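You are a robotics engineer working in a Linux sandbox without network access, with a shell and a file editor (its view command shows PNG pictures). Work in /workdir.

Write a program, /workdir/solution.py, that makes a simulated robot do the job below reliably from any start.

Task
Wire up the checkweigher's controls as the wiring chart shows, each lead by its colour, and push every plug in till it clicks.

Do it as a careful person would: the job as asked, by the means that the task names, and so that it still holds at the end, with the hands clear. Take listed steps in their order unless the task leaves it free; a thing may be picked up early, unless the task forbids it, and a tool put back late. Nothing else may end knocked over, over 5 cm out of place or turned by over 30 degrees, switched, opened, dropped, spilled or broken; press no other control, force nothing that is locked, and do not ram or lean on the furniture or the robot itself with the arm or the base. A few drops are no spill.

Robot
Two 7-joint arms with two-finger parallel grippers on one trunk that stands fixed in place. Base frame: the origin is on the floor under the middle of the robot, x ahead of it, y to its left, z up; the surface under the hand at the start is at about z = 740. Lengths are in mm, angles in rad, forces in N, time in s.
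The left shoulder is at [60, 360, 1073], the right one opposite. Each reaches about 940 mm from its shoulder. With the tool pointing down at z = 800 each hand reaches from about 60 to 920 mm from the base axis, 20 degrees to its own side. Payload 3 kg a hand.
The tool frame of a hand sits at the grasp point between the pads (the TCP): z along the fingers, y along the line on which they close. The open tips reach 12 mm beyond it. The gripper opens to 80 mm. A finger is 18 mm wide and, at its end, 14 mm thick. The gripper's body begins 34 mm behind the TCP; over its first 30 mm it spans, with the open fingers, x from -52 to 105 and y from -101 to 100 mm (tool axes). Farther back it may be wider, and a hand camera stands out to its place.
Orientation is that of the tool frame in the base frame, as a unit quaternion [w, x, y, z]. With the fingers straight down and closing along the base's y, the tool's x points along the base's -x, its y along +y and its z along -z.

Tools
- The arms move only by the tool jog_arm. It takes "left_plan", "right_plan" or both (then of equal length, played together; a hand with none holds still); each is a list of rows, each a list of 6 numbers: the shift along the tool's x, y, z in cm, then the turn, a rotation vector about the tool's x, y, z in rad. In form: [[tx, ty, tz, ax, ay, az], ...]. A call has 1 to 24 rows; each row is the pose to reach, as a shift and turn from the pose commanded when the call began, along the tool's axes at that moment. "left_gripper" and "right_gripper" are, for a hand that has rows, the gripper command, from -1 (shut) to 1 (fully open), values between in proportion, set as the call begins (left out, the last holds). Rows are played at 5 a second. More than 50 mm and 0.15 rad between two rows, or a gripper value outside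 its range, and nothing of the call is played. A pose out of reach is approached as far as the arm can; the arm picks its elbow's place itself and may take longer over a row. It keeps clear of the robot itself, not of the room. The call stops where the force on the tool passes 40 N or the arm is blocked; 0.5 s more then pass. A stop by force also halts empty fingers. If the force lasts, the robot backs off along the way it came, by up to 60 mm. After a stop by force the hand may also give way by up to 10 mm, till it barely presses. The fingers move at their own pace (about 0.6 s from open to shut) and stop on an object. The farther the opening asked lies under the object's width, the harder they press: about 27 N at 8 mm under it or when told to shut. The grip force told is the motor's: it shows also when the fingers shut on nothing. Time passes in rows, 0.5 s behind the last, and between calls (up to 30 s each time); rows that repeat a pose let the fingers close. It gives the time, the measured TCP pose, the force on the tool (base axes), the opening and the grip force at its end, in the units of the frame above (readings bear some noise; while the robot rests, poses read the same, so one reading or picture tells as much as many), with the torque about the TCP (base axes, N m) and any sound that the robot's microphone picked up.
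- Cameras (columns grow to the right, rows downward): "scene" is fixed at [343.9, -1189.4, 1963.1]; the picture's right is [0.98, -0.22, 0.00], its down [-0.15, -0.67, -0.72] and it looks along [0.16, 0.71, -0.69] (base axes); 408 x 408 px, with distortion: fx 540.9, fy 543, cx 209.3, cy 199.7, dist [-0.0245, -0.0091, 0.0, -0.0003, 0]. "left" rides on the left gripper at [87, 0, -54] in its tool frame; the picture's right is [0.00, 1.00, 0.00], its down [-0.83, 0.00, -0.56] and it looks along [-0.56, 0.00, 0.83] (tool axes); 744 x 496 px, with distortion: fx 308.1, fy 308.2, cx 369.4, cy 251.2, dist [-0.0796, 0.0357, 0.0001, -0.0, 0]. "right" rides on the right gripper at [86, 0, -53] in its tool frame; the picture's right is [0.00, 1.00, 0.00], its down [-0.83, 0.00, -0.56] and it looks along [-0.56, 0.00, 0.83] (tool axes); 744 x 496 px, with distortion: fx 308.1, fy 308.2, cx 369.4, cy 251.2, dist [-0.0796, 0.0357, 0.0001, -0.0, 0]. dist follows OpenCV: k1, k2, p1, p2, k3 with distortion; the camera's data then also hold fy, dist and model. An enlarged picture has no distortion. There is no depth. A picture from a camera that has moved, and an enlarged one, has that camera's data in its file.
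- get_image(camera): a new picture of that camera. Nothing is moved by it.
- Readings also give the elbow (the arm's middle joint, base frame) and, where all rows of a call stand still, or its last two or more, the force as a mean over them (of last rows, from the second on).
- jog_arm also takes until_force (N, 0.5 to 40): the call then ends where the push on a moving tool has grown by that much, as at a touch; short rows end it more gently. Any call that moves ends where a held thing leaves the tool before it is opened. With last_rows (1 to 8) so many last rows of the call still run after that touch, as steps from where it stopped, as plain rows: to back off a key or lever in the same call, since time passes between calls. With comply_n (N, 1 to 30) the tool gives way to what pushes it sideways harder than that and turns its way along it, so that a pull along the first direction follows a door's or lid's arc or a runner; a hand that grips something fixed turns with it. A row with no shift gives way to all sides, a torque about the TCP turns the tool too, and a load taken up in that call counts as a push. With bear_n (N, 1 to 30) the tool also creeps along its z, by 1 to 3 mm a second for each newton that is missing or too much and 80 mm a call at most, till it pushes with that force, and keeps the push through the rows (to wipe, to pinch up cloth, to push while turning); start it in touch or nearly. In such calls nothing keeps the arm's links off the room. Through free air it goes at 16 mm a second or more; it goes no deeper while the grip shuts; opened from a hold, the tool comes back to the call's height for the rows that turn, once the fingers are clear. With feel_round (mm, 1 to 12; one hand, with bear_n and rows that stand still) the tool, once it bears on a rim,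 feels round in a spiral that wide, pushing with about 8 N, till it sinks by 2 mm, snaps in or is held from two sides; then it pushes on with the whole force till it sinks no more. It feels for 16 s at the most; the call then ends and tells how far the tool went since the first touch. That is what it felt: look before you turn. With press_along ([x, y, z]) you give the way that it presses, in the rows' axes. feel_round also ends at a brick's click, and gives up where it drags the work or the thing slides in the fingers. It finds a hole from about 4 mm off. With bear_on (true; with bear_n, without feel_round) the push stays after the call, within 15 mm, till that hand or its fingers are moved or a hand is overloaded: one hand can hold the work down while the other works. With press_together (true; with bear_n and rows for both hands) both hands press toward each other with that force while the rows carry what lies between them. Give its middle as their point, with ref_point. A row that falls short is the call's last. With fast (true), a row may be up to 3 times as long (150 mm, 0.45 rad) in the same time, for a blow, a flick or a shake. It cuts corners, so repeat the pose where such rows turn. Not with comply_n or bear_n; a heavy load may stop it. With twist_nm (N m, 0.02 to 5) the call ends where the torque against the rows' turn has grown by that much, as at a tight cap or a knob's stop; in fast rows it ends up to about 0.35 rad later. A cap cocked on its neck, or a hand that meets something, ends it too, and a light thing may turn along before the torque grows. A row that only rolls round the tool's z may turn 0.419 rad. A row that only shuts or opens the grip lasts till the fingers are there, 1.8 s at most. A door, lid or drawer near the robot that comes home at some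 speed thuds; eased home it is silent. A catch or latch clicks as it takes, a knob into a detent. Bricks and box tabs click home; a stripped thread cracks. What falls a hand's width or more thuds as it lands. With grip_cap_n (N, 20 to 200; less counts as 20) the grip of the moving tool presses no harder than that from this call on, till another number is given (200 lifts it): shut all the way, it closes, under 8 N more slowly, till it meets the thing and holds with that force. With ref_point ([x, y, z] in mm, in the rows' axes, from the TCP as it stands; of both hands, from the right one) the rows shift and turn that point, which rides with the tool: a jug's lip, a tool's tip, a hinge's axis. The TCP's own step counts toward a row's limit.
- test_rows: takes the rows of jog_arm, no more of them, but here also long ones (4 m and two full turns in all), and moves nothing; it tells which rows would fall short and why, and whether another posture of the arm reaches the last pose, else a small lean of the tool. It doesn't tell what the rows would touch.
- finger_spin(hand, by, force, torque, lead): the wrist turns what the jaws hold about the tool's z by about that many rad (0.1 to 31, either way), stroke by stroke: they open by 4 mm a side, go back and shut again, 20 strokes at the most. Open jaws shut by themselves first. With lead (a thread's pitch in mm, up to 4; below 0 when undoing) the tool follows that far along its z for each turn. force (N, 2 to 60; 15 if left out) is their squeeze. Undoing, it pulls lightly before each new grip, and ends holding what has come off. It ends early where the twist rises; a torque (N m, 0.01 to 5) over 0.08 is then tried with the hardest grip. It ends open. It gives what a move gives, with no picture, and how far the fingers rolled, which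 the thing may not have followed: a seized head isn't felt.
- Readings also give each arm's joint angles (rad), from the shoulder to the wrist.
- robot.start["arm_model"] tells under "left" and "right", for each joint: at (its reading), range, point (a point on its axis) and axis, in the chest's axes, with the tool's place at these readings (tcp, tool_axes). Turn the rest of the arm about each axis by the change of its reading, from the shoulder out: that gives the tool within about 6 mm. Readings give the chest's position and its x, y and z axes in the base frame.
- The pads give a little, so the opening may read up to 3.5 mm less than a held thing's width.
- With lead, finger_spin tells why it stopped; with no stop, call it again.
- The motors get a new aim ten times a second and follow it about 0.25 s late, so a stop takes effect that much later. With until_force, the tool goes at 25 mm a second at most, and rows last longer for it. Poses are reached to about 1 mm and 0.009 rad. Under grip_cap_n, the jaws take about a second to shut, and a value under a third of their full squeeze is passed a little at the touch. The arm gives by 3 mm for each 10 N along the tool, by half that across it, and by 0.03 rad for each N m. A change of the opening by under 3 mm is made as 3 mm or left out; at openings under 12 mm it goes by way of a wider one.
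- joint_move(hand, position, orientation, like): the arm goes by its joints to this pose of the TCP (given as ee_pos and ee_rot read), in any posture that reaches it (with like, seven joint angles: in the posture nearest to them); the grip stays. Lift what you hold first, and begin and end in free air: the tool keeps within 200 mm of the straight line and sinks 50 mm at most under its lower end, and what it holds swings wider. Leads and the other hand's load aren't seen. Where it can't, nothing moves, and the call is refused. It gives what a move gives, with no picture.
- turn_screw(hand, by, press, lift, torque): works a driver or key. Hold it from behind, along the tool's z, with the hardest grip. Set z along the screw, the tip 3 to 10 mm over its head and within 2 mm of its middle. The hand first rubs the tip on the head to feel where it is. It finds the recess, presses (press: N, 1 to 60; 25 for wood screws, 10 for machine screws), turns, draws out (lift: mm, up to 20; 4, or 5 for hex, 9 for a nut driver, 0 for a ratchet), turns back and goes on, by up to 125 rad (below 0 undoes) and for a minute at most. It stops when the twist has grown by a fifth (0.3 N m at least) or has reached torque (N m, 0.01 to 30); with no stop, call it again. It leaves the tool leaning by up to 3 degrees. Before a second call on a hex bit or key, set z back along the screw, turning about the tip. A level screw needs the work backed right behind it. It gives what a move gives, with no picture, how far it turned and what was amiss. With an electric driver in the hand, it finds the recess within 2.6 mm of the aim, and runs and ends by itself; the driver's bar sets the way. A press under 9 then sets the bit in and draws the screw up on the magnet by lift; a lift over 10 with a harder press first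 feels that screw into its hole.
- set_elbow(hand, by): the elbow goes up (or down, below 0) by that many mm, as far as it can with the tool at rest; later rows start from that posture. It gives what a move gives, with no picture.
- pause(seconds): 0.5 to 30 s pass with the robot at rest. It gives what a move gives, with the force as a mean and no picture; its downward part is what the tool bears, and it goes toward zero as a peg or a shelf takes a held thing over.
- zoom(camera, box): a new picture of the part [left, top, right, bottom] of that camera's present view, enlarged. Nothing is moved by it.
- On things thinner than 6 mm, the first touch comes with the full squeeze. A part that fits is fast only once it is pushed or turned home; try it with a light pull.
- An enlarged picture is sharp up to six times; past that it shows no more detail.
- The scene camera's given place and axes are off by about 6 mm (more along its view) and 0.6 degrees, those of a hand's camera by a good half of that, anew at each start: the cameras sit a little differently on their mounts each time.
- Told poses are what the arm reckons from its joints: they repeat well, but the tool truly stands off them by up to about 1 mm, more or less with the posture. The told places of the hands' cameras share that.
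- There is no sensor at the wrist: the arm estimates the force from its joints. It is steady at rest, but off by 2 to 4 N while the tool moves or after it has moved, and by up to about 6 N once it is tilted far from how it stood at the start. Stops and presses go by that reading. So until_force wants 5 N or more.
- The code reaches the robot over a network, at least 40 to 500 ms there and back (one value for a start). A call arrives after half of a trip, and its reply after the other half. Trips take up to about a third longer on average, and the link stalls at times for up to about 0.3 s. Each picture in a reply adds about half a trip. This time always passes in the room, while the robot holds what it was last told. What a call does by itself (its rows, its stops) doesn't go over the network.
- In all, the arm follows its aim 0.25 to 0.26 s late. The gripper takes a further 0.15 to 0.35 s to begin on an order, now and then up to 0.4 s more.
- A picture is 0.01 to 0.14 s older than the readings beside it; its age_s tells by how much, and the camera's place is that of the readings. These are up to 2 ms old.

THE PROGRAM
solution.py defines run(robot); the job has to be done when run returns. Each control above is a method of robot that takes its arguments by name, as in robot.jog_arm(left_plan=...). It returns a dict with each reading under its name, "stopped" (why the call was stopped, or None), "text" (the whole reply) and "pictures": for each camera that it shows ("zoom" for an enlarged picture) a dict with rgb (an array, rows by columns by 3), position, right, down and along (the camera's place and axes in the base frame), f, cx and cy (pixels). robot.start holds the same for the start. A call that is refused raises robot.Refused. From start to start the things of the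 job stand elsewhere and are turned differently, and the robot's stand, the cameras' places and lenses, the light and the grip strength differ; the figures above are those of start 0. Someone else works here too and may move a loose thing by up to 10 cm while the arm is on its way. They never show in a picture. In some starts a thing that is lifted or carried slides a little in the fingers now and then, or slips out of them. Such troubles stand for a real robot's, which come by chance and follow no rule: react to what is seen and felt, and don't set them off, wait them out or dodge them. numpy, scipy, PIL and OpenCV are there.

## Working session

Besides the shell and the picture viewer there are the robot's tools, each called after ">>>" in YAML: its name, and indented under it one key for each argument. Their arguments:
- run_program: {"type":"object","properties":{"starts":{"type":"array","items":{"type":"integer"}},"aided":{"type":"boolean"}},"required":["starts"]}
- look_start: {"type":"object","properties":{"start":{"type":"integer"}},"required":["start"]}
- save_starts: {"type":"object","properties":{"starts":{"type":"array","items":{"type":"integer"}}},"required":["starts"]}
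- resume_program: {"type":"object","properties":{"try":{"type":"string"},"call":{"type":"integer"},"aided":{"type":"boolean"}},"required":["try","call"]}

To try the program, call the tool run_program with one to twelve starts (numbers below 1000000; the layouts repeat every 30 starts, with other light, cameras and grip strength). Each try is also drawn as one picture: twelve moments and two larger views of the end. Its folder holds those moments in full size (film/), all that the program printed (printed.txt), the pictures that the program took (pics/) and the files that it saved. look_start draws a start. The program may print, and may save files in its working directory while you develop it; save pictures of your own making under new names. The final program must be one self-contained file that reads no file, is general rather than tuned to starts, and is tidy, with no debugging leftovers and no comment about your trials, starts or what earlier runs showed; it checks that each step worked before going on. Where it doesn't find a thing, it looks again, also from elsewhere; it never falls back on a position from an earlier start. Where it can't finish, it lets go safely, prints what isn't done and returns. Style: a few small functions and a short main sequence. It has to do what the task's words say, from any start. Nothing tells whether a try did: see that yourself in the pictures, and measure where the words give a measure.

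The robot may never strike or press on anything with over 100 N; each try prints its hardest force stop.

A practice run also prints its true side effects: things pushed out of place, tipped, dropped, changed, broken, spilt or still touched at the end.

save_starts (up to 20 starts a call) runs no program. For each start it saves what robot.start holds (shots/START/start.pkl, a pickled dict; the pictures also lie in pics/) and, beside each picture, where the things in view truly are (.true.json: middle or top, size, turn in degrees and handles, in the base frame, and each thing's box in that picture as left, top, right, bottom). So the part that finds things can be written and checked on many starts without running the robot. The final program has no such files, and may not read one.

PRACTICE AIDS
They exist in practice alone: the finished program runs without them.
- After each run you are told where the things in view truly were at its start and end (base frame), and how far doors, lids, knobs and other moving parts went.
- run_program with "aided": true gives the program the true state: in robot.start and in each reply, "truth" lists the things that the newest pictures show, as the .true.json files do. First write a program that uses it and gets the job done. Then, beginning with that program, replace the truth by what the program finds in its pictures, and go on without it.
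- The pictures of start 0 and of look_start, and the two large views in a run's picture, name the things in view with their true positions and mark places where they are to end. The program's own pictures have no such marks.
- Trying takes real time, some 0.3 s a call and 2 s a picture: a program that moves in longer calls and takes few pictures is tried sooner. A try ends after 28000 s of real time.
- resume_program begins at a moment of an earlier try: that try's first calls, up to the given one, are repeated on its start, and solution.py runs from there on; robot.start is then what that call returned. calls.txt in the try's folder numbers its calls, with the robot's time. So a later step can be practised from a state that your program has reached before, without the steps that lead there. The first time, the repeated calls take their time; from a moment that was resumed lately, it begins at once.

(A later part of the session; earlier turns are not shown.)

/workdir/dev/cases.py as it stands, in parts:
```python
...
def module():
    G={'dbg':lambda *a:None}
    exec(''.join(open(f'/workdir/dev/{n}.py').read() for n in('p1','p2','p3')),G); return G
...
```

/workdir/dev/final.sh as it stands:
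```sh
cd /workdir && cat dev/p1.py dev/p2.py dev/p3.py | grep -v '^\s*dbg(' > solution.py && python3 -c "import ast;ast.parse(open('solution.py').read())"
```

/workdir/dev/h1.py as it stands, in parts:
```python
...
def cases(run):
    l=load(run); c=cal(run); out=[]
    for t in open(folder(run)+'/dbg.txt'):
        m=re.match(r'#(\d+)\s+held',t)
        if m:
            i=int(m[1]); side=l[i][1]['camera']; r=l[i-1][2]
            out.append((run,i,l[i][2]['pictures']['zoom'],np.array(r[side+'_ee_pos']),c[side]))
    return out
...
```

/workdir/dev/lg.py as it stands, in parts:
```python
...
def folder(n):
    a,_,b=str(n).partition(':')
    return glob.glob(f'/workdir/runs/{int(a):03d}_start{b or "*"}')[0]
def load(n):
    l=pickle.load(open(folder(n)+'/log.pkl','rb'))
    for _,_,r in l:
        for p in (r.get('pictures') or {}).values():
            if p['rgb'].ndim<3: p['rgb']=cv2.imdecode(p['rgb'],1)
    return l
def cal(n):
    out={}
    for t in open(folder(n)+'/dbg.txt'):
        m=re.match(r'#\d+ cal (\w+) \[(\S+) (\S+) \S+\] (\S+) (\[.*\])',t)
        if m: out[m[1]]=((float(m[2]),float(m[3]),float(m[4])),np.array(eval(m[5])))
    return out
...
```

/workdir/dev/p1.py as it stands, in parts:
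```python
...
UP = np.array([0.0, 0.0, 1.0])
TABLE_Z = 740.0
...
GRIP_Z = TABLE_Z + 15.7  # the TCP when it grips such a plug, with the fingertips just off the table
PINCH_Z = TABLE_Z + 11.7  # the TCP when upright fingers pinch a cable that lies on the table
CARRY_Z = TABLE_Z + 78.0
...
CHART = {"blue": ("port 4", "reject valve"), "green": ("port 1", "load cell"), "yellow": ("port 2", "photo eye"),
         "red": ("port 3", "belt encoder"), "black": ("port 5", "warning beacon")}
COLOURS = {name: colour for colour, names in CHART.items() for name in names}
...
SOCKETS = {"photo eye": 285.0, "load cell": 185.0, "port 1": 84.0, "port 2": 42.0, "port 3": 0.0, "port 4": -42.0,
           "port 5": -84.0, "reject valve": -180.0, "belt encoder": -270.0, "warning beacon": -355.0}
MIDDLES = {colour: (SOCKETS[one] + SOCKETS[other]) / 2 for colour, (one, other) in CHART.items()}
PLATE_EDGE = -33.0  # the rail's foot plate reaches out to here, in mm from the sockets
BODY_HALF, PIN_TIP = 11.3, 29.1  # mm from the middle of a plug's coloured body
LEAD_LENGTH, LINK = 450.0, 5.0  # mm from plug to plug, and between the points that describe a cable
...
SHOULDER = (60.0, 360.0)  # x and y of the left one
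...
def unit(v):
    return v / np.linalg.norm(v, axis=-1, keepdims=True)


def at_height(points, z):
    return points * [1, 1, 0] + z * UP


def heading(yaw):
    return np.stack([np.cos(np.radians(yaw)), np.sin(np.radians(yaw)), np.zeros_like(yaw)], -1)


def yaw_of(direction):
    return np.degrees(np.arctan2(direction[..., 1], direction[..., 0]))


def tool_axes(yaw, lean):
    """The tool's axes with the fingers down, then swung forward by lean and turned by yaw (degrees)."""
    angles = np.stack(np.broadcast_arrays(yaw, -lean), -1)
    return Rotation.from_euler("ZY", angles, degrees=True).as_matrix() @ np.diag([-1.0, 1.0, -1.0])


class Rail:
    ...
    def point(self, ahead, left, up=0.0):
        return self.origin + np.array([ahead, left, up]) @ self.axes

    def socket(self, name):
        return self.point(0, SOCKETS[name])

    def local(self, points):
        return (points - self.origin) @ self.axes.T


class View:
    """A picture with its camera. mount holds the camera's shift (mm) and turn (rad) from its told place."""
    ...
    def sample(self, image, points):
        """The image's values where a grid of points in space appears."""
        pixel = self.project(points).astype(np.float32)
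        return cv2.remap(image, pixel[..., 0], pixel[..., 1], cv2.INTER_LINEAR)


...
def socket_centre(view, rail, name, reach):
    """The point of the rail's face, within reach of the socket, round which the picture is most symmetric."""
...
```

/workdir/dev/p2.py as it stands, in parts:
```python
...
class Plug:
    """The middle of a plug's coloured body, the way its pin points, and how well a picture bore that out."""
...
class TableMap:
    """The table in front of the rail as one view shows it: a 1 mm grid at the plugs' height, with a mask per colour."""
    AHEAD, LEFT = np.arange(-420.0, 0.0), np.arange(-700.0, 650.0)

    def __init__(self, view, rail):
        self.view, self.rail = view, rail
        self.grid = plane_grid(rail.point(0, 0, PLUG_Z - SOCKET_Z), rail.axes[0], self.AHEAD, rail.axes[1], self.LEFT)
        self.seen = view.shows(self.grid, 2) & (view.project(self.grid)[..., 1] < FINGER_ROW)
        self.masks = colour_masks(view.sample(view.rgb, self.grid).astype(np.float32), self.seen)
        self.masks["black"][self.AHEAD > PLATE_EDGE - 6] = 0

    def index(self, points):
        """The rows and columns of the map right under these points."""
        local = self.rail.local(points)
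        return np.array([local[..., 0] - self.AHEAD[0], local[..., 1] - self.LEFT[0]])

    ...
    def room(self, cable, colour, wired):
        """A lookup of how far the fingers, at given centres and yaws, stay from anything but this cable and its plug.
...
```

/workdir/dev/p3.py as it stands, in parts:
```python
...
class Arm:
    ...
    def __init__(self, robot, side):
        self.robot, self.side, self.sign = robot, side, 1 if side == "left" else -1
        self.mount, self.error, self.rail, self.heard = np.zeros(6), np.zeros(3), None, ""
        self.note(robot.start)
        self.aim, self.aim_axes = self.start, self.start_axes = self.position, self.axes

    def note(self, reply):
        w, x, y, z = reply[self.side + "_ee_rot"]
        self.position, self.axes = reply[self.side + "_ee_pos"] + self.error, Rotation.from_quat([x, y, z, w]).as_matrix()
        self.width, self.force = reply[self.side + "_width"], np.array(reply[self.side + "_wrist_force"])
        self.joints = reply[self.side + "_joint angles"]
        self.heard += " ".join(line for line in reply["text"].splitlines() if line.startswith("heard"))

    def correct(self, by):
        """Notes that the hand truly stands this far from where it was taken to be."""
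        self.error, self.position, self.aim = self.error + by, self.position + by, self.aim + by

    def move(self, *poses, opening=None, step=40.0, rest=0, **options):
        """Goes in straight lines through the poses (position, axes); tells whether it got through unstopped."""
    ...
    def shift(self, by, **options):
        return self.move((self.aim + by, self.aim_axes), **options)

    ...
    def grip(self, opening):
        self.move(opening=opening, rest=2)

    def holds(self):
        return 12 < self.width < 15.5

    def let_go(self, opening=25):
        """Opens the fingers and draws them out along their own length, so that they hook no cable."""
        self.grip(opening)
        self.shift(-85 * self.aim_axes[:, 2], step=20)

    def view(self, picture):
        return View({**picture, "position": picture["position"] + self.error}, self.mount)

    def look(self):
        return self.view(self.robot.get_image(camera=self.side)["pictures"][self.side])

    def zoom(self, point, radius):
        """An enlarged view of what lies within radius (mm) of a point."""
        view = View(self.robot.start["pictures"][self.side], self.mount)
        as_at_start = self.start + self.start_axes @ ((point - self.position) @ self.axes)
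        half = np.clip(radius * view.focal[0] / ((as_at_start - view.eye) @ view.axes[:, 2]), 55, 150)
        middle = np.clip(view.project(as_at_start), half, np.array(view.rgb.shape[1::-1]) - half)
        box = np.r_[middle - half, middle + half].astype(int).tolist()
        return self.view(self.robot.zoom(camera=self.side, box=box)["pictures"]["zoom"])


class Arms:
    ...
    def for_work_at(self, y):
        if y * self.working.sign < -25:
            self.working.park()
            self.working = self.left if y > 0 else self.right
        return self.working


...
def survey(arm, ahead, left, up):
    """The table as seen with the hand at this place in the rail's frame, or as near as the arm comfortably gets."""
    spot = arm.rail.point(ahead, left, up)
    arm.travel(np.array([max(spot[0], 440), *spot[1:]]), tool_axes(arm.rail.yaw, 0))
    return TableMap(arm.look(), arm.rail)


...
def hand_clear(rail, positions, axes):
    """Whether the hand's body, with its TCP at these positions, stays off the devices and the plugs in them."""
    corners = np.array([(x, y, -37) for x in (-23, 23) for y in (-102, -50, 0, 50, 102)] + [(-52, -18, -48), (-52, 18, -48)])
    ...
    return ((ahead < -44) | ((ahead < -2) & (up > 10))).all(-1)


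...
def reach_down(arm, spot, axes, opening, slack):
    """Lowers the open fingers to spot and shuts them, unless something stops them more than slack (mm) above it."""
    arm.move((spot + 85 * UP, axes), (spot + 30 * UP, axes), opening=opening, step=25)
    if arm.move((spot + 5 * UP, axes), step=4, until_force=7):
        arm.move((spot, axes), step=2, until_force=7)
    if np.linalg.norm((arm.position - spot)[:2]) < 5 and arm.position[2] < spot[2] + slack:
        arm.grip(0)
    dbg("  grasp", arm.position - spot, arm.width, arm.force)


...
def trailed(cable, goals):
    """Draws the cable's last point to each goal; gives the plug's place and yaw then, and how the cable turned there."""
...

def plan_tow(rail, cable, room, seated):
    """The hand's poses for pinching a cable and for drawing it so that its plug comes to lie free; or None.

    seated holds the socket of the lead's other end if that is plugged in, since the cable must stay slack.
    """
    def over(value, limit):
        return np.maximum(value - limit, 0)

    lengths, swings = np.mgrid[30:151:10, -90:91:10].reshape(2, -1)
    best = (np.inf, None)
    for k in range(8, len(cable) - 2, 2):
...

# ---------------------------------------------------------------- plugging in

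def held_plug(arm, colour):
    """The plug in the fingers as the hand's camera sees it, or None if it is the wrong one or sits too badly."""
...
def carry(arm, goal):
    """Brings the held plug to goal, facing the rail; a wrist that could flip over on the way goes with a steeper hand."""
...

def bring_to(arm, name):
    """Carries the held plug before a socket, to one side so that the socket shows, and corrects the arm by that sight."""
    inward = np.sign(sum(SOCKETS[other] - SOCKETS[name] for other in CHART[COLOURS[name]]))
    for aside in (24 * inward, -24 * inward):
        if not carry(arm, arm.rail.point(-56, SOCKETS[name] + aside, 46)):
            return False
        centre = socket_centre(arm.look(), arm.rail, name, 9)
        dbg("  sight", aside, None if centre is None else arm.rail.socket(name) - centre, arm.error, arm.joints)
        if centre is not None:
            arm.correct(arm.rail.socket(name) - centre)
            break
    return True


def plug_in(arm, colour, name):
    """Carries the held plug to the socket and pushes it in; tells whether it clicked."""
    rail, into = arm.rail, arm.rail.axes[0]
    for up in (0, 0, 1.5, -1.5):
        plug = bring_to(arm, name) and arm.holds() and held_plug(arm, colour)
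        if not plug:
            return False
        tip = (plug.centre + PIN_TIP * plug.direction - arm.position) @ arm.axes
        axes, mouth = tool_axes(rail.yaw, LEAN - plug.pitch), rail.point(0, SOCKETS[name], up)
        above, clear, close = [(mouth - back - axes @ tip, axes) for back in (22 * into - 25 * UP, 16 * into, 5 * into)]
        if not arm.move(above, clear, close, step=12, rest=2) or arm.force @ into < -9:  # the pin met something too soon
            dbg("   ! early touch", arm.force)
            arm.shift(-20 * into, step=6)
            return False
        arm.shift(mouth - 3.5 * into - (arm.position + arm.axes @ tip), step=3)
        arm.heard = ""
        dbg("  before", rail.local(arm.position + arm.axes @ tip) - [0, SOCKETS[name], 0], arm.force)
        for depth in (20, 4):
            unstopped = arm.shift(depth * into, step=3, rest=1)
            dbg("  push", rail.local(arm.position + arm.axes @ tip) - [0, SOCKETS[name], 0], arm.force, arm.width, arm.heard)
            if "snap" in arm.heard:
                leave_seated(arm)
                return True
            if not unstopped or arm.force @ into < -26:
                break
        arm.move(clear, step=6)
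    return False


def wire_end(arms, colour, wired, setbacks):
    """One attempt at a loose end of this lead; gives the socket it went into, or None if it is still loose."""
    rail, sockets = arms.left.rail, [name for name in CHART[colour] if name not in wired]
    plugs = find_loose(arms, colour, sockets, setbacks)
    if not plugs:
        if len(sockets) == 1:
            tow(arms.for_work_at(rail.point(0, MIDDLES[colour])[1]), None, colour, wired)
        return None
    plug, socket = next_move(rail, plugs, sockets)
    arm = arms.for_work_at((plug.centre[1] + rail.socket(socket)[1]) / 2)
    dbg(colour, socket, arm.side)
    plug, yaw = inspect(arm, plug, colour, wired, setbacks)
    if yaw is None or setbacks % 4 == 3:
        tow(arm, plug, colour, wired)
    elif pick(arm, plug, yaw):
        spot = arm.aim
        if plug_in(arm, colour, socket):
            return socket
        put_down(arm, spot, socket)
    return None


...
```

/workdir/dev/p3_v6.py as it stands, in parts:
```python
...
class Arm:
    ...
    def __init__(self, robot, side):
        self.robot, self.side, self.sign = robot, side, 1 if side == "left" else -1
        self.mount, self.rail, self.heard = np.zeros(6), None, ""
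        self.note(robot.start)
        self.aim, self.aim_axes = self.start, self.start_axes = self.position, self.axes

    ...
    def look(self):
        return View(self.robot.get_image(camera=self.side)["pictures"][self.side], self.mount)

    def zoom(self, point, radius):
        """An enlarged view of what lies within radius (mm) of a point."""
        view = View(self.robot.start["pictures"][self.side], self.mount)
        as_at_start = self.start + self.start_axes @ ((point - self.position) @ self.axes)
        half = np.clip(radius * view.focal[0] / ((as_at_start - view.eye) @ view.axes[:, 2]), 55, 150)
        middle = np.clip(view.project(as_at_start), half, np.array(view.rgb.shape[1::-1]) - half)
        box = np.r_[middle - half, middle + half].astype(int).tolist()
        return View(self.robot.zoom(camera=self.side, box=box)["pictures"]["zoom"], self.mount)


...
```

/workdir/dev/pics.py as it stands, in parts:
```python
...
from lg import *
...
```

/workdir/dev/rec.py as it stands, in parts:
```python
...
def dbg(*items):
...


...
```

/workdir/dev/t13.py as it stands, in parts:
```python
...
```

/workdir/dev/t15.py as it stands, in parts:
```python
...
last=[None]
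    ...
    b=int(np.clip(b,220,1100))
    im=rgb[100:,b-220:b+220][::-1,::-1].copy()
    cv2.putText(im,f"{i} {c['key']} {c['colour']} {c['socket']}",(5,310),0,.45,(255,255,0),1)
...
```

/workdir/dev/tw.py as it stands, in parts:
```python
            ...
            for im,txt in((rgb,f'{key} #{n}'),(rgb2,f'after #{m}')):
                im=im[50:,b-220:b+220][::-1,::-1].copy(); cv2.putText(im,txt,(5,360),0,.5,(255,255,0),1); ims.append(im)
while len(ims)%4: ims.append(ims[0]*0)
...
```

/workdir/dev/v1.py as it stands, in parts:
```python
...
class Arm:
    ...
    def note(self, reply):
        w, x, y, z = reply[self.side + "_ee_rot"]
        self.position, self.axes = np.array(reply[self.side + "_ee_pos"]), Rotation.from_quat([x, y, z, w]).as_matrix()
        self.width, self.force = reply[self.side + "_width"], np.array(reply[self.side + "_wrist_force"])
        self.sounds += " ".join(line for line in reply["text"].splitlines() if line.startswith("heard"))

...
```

View /workdir/v/a.png

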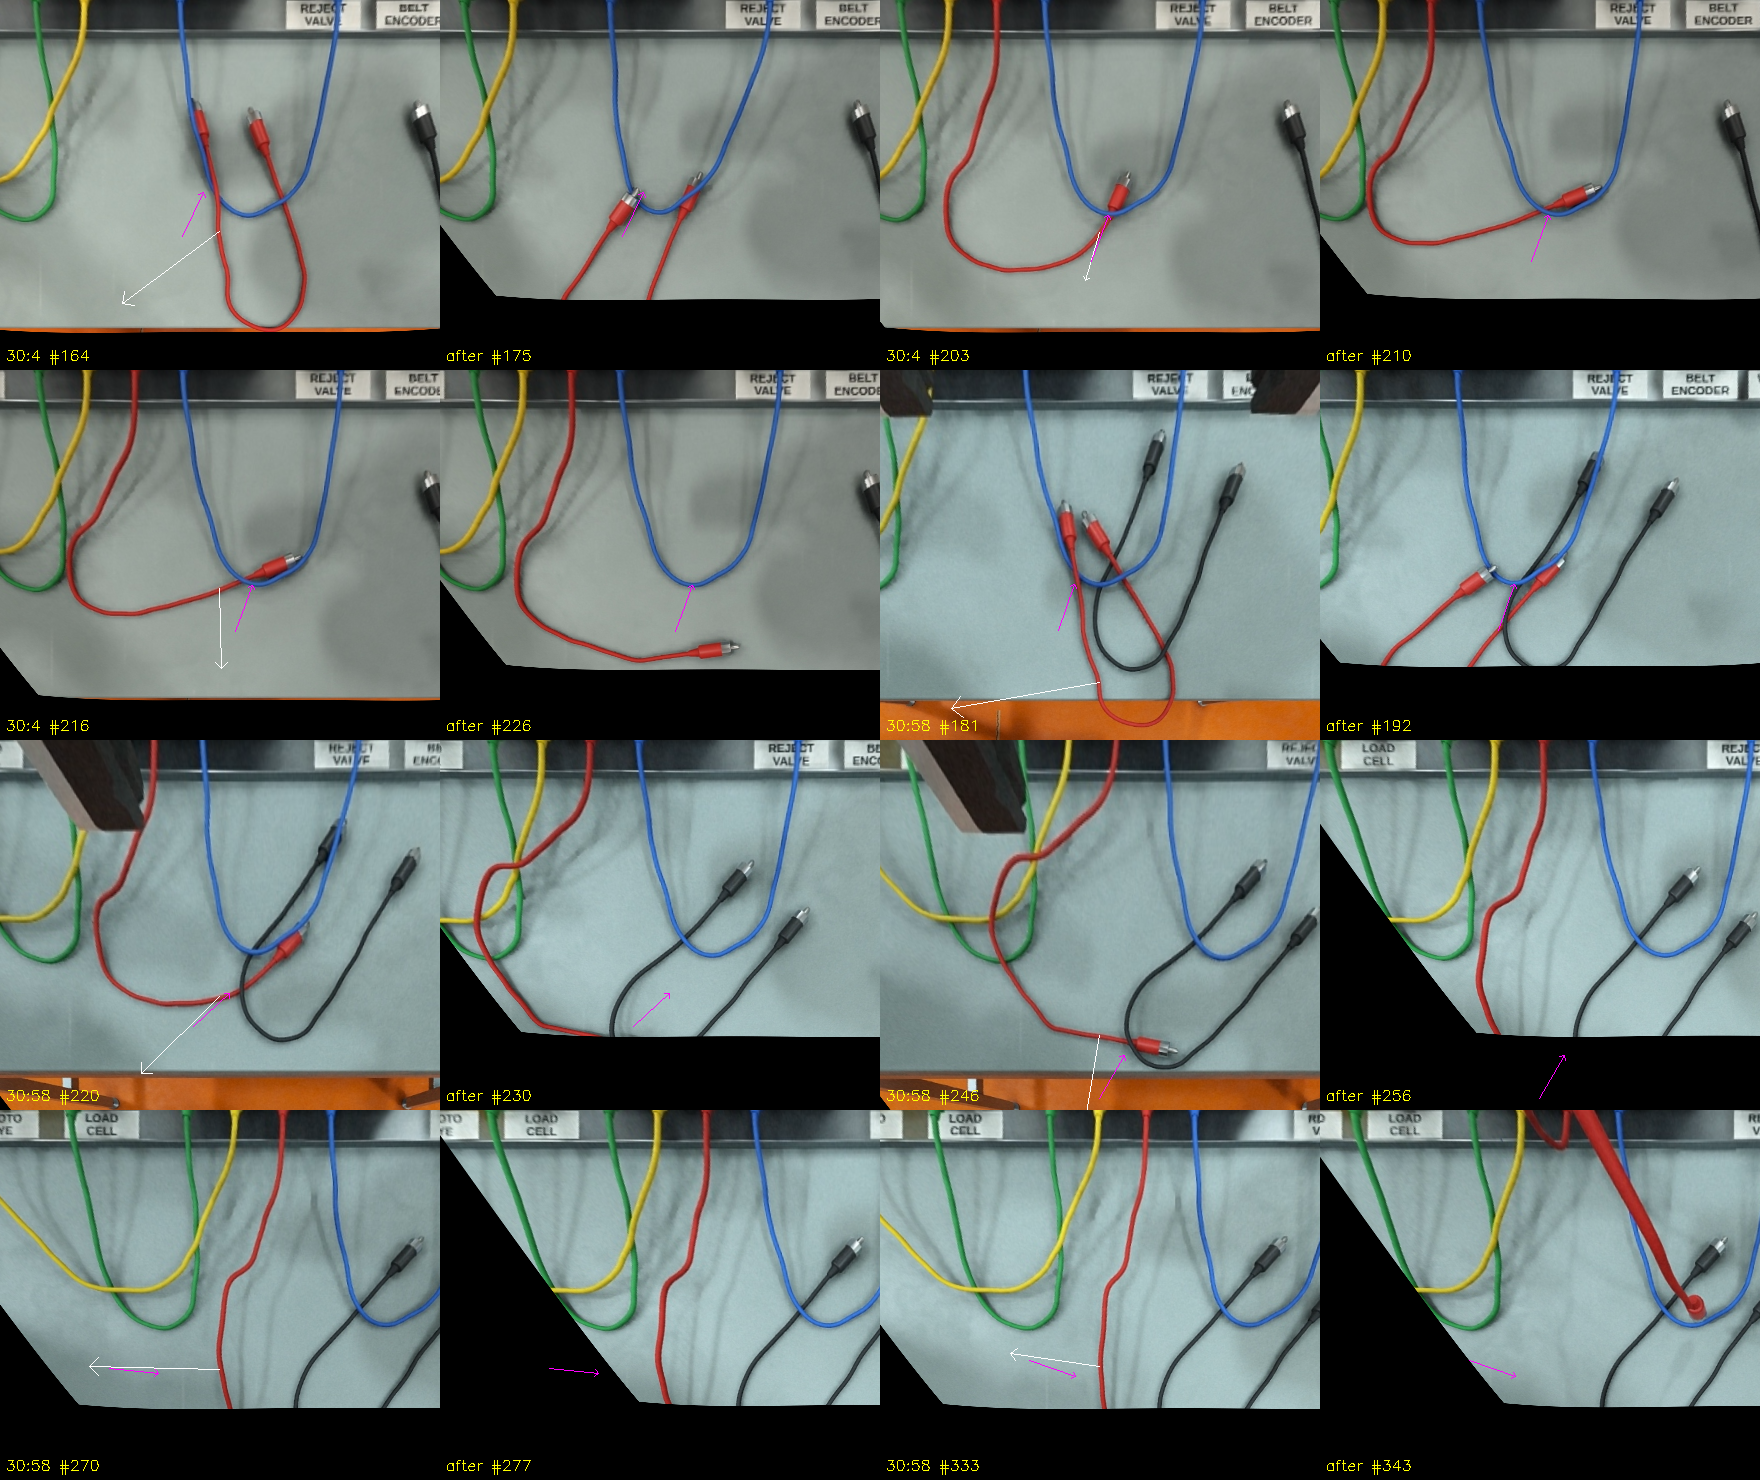

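```bash
cd /workdir && python3 dev/lg.py 30:26 254 269 black | cut -c1-260; python3 dev/pics.py 30:26 255 258 259 268 2>/dev/null || python3 dev/pics.py 30:26 255 258 268
```

```text
254 430.1 9 {'right_gripper': 1.0} [469.5, -189.4, 929.0] [-0.2, 0.2, 0.3] 79.9  [] [([548.0, -249.0, 749.0], -167.0, 84), ([645.0, -325.0, 780.0], -90.0, 90)]
255 get_image {'camera': 'right'}
256 zoom {'camera': 'right', 'box': [258, 203, 368, 313]}
257 434.8 12 {'right_gripper': 1.0} [555.7, -257.2, 877.1] [-1.0, 1.2, 0.8] 79.9  [] [([548.0, -249.0, 749.0], -167.0, 84), ([645.0, -325.0, 780.0], -90.0, 90)]
258 get_image {'camera': 'right'}
259 zoom {'camera': 'right', 'box': [302, 119, 437, 253]}
260 440.1 7 {'right_gripper': np.float64(-0.15000000000000002)} [546.6, -241.8, 785.4] [1.4, 0.7, -0.3] 33.7  [] [([548.0, -249.0, 749.0], -167.0, 84), ([645.0, -325.0, 780.0], -90.0, 90)]
261 442.2 7 {'until_force': 7} [547.5, -241.6, 769.6] [1.0, 0.9, 0.8] 33.7 stopped in row 7 (right hand): the force on the tool changed by as much as was asked; the  [] [([566.0, -246.0, 747.0], -159.0, 90), ([645.0, -325.0, 780.0], -90.0, 90)]
262 443.2 2 {'right_gripper': np.float64(-0.15000000000000002)} [546.3, -242.4, 769.8] [0.8, -0.4, 1.8] 33.7  [] [([565.0, -246.0, 747.0], -159.0, 90), ([645.0, -325.0, 780.0], -90.0, 90)]
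263 444.9 5 {} [526.9, -211.5, 846.2] [0.6, -0.1, -0.8] 33.7  [] [([566.0, -243.0, 749.0], -155.0, 84), ([645.0, -325.0, 780.0], -90.0, 90)]
264 447.9 12 {'right_gripper': 1.0} [468.2, -189.9, 929.7] [0.3, 0.5, 0.4] 79.6  [] [([566.0, -243.0, 749.0], -155.0, 84), ([645.0, -325.0, 780.0], -90.0, 90)]
265 get_image {'camera': 'right'}
266 zoom {'camera': 'right', 'box': [265, 218, 375, 328]}
267 452.8 12 {'right_gripper': 1.0} [593.4, -238.8, 876.5] [0.0, 0.9, -0.7] 79.6  [] [([566.0, -243.0, 749.0], -155.0, 84), ([645.0, -325.0, 780.0], -90.0, 90)]
268 get_image {'camera': 'right'}
269 zoom {'camera': 'right', 'box': [264, 120, 398, 254]}
```

View /workdir/v/a.png

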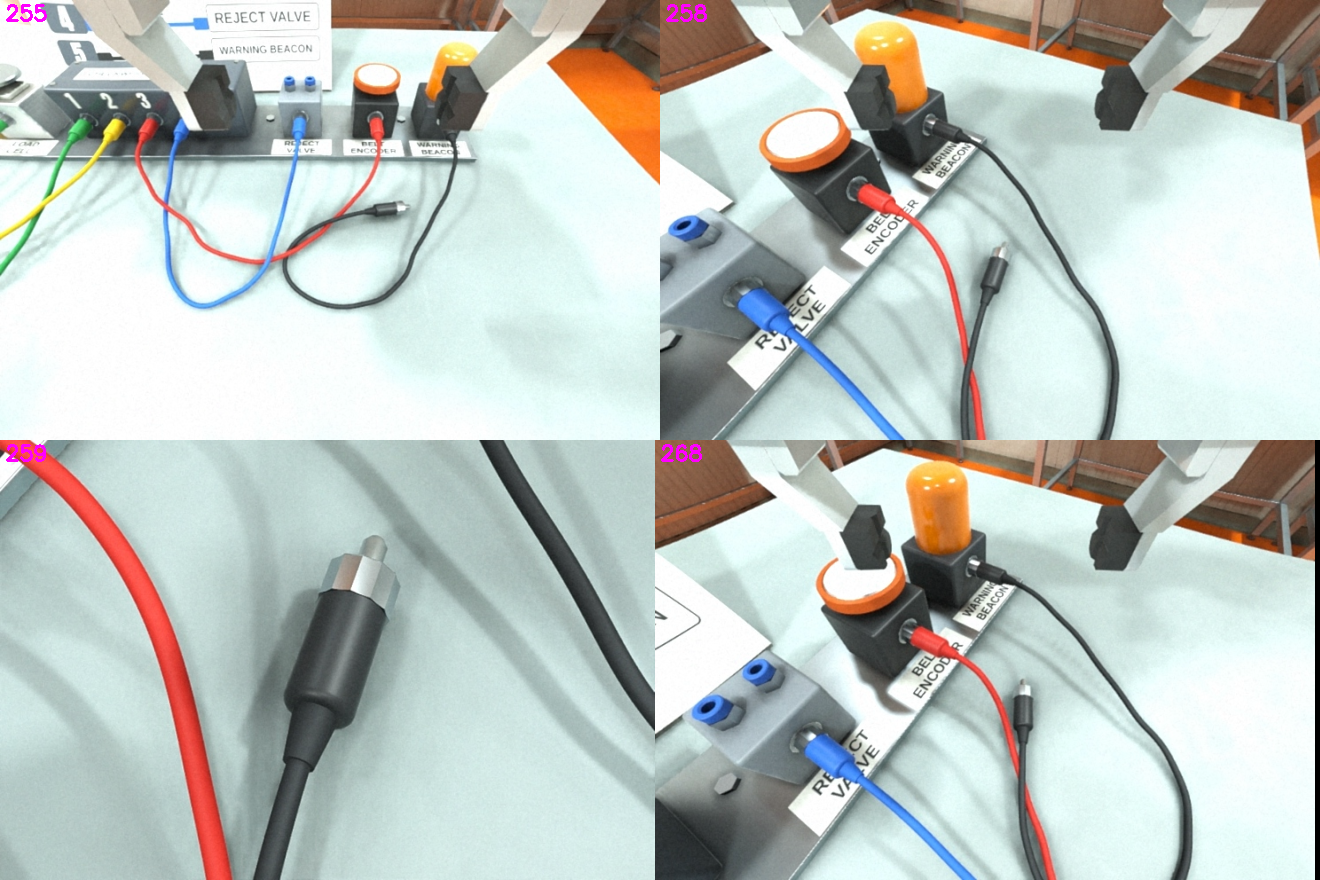

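```bash
cd /workdir && cp dev/p1.py dev/p1_v8.py && cp dev/p2.py dev/p2_v8.py && cp dev/p3.py dev/p3_v8.py && python3 - <<'E'
p1=open('dev/p1.py').read()
p1=p1.replace("PINCH_Z = TABLE_Z + 11.7","PINCH_Z = TABLE_Z + 13.6")
p1=p1.replace("PLATE_EDGE = -33.0  # the rail's foot plate reaches out to here, in mm from the sockets","PLATE_EDGE, TABLE_EDGE = -33.0, -329.0  # how far the rail's foot plate and the table reach out from the sockets")
open('dev/p1.py','w').write(p1)
p2=open('dev/p2.py').read()
p2=p2.replace("np.arange(-420.0, 0.0)","np.arange(TABLE_EDGE, 0.0)")
open('dev/p2.py','w').write(p2)
p3=open('dev/p3.py').read()
def rep(a,b):
    global p3
    assert p3.count(a)==1,(a,p3.count(a))
    p3=p3.replace(a,b)
rep('''self.mount, self.error, self.rail, self.heard = np.zeros(6), np.zeros(3), None, ""''','''self.mount, self.rail, self.heard = np.zeros(6), None, ""''')
rep('''reply[self.side + "_ee_pos"] + self.error, Rotation''','''np.array(reply[self.side + "_ee_pos"]), Rotation''')
rep('''    def correct(self, by):
        """Notes that the hand truly stands this far from where it was taken to be."""
        self.error, self.position, self.aim = self.error + by, self.position + by, self.aim + by

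''','')
rep('''    def view(self, picture):
        return View({**picture, "position": picture["position"] + self.error}, self.mount)

''','')
rep('''self.view(self.robot.get_image(camera=self.side)["pictures"][self.side])''','''View(self.robot.get_image(camera=self.side)["pictures"][self.side], self.mount)''')
rep('''self.view(self.robot.zoom(camera=self.side, box=box)["pictures"]["zoom"])''','''View(self.robot.zoom(camera=self.side, box=box)["pictures"]["zoom"], self.mount)''')
a=p3.index('def bring_to'); b=p3.index('def plug_in')
p3=p3[:a]+'''def bring_to(arm, name):
    """Carries the held plug before a socket, to one side so that the socket shows; gives its middle, or None if stopped."""
    inward = np.sign(MIDDLES[COLOURS[name]] - SOCKETS[name])
    for aside in (24 * inward, -24 * inward):
        if not carry(arm, arm.rail.point(-56, SOCKETS[name] + aside, 46)):
            return None
        centre = socket_centre(arm.look(), arm.rail, name, 9)
        dbg("  sight", aside, None if centre is None else arm.rail.socket(name) - centre, arm.joints)
        if centre is not None:
            return centre
    return arm.rail.socket(name)


'''+p3[b:]
rep('''        plug = bring_to(arm, name) and arm.holds() and held_plug(arm, colour)
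''','''        socket = bring_to(arm, name)
        plug = socket is not None and arm.holds() and held_plug(arm, colour)
''')
rep('''rail.point(0, SOCKETS[name], up)
''','''socket + up * UP
''')
rep('''dbg("  before", rail.local(arm.position + arm.axes @ tip) - [0, SOCKETS[name], 0], arm.force)''','''dbg("  before", arm.position + arm.axes @ tip - socket, arm.force)''')
rep('''dbg("  push", rail.local(arm.position + arm.axes @ tip) - [0, SOCKETS[name], 0], arm.force''','''dbg("  push", arm.position + arm.axes @ tip - socket, arm.force''')
rep('''        arm.move((spot, axes), step=2, until_force=7)
''','''        arm.shift(spot - arm.position, step=2, until_force=7)
''')
a=p3.index('def plan_tow'); b=p3.index('# ---------------------------------------------------------------- plugging in')
p3=p3[:a]+'''def awkwardness(rail, room, plugs, yaws):
    """A cost for plugs that lie hemmed in, turned away, too near the rail or the table's edge, or too near a shoulder."""
    ahead, turned = rail.local(plugs)[:, 0], np.abs(yaws - rail.yaw)
    from_shoulder = np.hypot(plugs[:, 0] - SHOULDER[0], np.abs(plugs[:, 1]) - SHOULDER[1])
    return (3 * over(24, room(plugs, yaws)) + over(turned, 55) + over(ahead + turned, -80)
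            + 3 * over(TABLE_EDGE + 90, ahead) + 2 * over(415, np.minimum(from_shoulder, plugs[:, 0])))


def plan_tow(rail, cable, room, seated):
    """The hand's poses for pinching a cable and for drawing it so that its plug comes to lie free; or None.

    seated holds the socket of the lead's other end if that is plugged in. The cable must then stay slack,
    and once let go it springs open, which swings the plug away from that socket.
    """
    springs = [angle * np.sign(rail.local(cable[0])[1] - SOCKETS[name]) for name in seated for angle in (10, 50)] or [0]
    lengths, swings = np.mgrid[30:151:10, -90:91:10].reshape(2, -1)
    best = (np.inf, None)
    for k in range(8, len(cable) - 2, 2):
        along = yaw_of(cable[k - 2] - cable[k + 2])
        goals = cable[k] - lengths[:, None] * heading(along + swings)
        plugs, facings, turns = trailed(cable[:k + 1], goals)
        yaw = np.clip((along + 90) % 180 - 90, -75, 75)
        way, yaws = np.linspace(cable[k], goals, 12), np.linspace(yaw, np.clip(yaw + turns, -75, 75), 12)
        cost = np.mean([awkwardness(rail, room, plugs + 55 * (heading(facings + spring) - heading(facings)), facings + spring)
                        for spring in springs], axis=0)
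        cost += 0.1 * (lengths + np.abs(swings) + 3 * k) + 8 * over(14, room(cable[k], yaw)) + 8 * over(6, room(way, yaws)).sum(0)
        for end in (0, -1):
            cost[(way[end, :, 0] < 330) | ~hand_clear(rail, at_height(way[end], PINCH_Z), tool_axes(yaws[end], 0))] = np.inf
        for name in seated:
            cost[np.linalg.norm(goals - rail.point(-45, SOCKETS[name]), axis=1) > LEAD_LENGTH - k * LINK - 50] = np.inf
        i = cost.argmin()
        if cost[i] < best[0]:
            best = (cost[i], [(at_height(way[end, i], PINCH_Z), tool_axes(yaws[end, i], 0)) for end in (0, -1)])
            dbg("PLAN", cost[i], k * LINK, lengths[i], swings[i], rail.local(plugs[i])[:2], facings[i], room(plugs, facings)[i], room(cable[k], yaw), room(way, yaws)[:, i].min())
    return best[1]


def tow(arm, plug, colour, wired):
    """Pinches a plug's cable and draws the plug to a free part of the table."""
    rail, seated = arm.rail, wired.intersection(CHART[colour])
    ahead, left, _ = rail.local(plug.centre)
    table = survey(arm, np.clip(ahead - 110, -240, -190), (3 * left + MIDDLES[colour]) / 4, 170)
    cable = table.cable(plug, colour, 260)
    plan = plan_tow(rail, cable, table.room(cable, colour, wired), seated)
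    dbg("  tow", plug.score > 0, len(cable) * LINK, plan and rail.local(plan[0][0])[:2], plan and rail.local(plan[1][0])[:2])
    if plan:
        (pinch, axes), (goal, goal_axes) = plan
        reach_down(arm, pinch, axes, 18, 3)
        if 1.5 < arm.width < 7:
            arm.shift(2 * UP)
            arm.move((goal + 2 * UP, goal_axes), step=5, until_force=7)
            dbg("  towed", arm.position - goal, arm.width, arm.force)
        arm.grip(20)
        arm.shift(8 * UP)
        arm.let_go(40)  # wide, or the springy cable would jam between the fingers


def lost_end(arm, socket):
    """Follows the cable from a wired socket to where it goes out of sight; gives a stand-in for the plug there."""
    colour = COLOURS[socket]
    table = survey(arm, -220, (SOCKETS[socket] + MIDDLES[colour]) / 2, 200)
    cable = table.cable(Plug(arm.rail.point(-50, SOCKETS[socket]), arm.rail.axes[0]), colour, LEAD_LENGTH - 30)
    return Plug(cable[-1], unit(cable[-1] - cable[-4]))


'''+p3[b:]
rep('''        if len(sockets) == 1:
            tow(arms.for_work_at(rail.point(0, MIDDLES[colour])[1]), None, colour, wired)
''','''        for socket in wired.intersection(CHART[colour]):
            arm = arms.for_work_at(rail.point(0, MIDDLES[colour])[1])
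            tow(arm, lost_end(arm, socket), colour, wired)
''')
open('dev/p3.py','w').write(p3)
p1=open('dev/p1.py').read()
p1=p1.replace('''def at_height(''','''def over(value, limit):
    return np.maximum(value - limit, 0)


def at_height(''',1)
open('dev/p1.py','w').write(p1)
E
sed -i 's/a+420/a+329/; s/im=im\[50:,/im=im[:,/; s/(5,360)/(5,320)/' dev/tw.py; sed -i 's/rgb\[100:,/rgb[:,/' dev/t15.py dev/t13.py
cat > dev/t17.py <<'E'
# re-plan the logged tows of a run with the present planner
import sys,re,glob,pickle,numpy as np,cv2
sys.path.insert(0,'/workdir/dev')
import lg,cases
G=cases.module(); last=[None]; G['dbg']=lambda *a: last.__setitem__(0,a)
ims=[]
for arg in sys.argv[1:]:
    key,_,only=arg.partition('@')
    L=lg.load(key); cal=lg.cal(key); T=open(lg.folder(key)+'/dbg.txt').read().splitlines(); wired=set()
    for t in T:
        w=t.split(); n=int(w[0][1:]); v=[float(x) for x in re.findall(r'-?\d+\.?\d*',t.split(' ',1)[1])]
        if w[1] in G['CHART']: colour=w[1]; sock=' '.join(w[2:-1])
        if w[1]=='push' and 'snap' in t: wired.add(sock)
        if w[1]=='close': close=v
        if w[1]=='tow' and (not only or str(n) in only.split(',')):
            side=L[n][1]['camera']; rail=G['Rail'](*cal[side][0]); view=G['View'](L[n][2]['pictures'][side],cal[side][1])
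            tm=G['TableMap'](view,rail); rgb=view.sample(view.rgb,tm.grid).copy()
            plug=G['Plug'](rail.point(close[0],close[1],G['PLUG_Z']-G['SOCKET_Z']),G['heading'](close[2]))
            seated=wired.intersection(G['CHART'][colour])
            if w[2]=='False':
                cab=tm.cable(G['Plug'](rail.point(-50,G['SOCKETS'][list(seated)[0]]),rail.axes[0]),colour,420); plug=G['Plug'](cab[-1],G['unit'](cab[-1]-cab[-4]))
            cab=tm.cable(plug,colour,260); last[0]=None
            plan=G['plan_tow'](rail,cab,tm.room(cab,colour,wired),seated)
            print(key,n,colour,len(seated),last[0] and [np.round(x,1).tolist() for x in last[0][1:]])
            px=lambda p: tuple(tm.index(p)[::-1].round().astype(int).tolist())
            if plan:
                for p,ax in plan:
                    for s in(-1,1):
                        q=[p+a*ax[:,0]+s*b*ax[:,1] for a,b in((-9,9),(9,9),(9,23),(-9,23))]
                        cv2.polylines(rgb,[np.array([px(x) for x in q])],True,(255,255,255),1)
                cv2.line(rgb,px(plan[0][0]),px(plan[1][0]),(255,255,255),1)
                a=last[0]; pp=rail.point(*a[5]); d=G['heading'](a[6])
                cv2.arrowedLine(rgb,px(pp-20*d),px(pp+29*d),(255,0,255),2)
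            b=int(np.clip(tm.index(plug.centre)[1],220,1100)); im=rgb[:,b-220:b+220][::-1,::-1].copy()
            cv2.putText(im,f'{key} #{n} {colour}',(5,320),0,.5,(255,255,0),1); ims.append(im)
while len(ims)%4: ims.append(ims[0]*0)
cv2.imwrite('v/a.png',np.vstack([np.hstack(ims[k:k+4]) for k in range(0,len(ims),4)])[...,::-1])
E
python3 dev/t17.py 30:4 30:58@181,220,246,270 30:21 30:56@226,242 30:17@197,237 30:6@189
```

```text
30:4 164 red 0 [23.6, 110.0, 120, -50, [-226.2, -50.8], -21.4, 30.0, 15.5, 15.5]
30:4 203 red 1 [29.5, 40.0, 70, 90, [-242.0, -119.8], 34.7, 26.6, 13.9, 13.9]
30:4 216 red 1 [82.1, 60.0, 50, 90, [-210.7, -110.3], -24.9, 0.8, 14.6, 14.6]
30:58 181 red 0 [94.6, 160.0, 30, 70, [-174.5, -80.6], 10.3, 0.0, 13.6, 7.0]
30:58 220 red 1 [88.4, 90.0, 30, -90, [-201.6, -116.6], -45.2, 3.9, 19.1, 19.1]
30:58 246 red 1 [152.6, 50.0, 140, -90, [-207.6, 2.9], 179.4, 29.9, 22.1, 20.0]
30:58 270 red 1 [60.6, 40.0, 140, 80, [-263.1, 168.0], -93.7, 19.9, 37.2, 10.9]
30:21 140 yellow 1 [48.7, 50.0, 30, 80, [-177.7, 187.3], 21.2, 5.0, 18.1, 7.3]
30:21 180 red 0 [63.0, 160.0, 60, 60, [-148.7, -197.5], 28.3, 10.2, 16.1, 16.1]
30:21 239 red 1 [19.5, 40.0, 70, -80, [-231.1, -143.5], -13.4, 27.3, 27.3, 27.3]
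30:21 255 red 1 [90.2, 50.0, 60, -90, [-230.9, -129.9], 25.2, 26.1, 18.6, 18.6]
30:56 226 red 1 [76.2, 40.0, 30, 10, [-161.2, -96.0], 40.1, 19.7, 19.6, 10.7]
30:56 242 red 1 [65.9, 80.0, 90, -90, [-220.3, -102.8], 6.0, 3.3, 19.8, 19.8]
30:17 197 red 0 [62.7, 110.0, 110, -10, [-206.6, -168.7], -15.1, 9.3, 14.8, 10.6]
30:17 237 red 1 [71.2, 160.0, 30, -60, [-129.5, -55.2], 41.8, 1.4, 25.6, 22.8]
30:6 189 red 0 [41.5, 150.0, 150, -70, [-188.1, -27.3], -28.2, 20.5, 19.4, 15.6]
```

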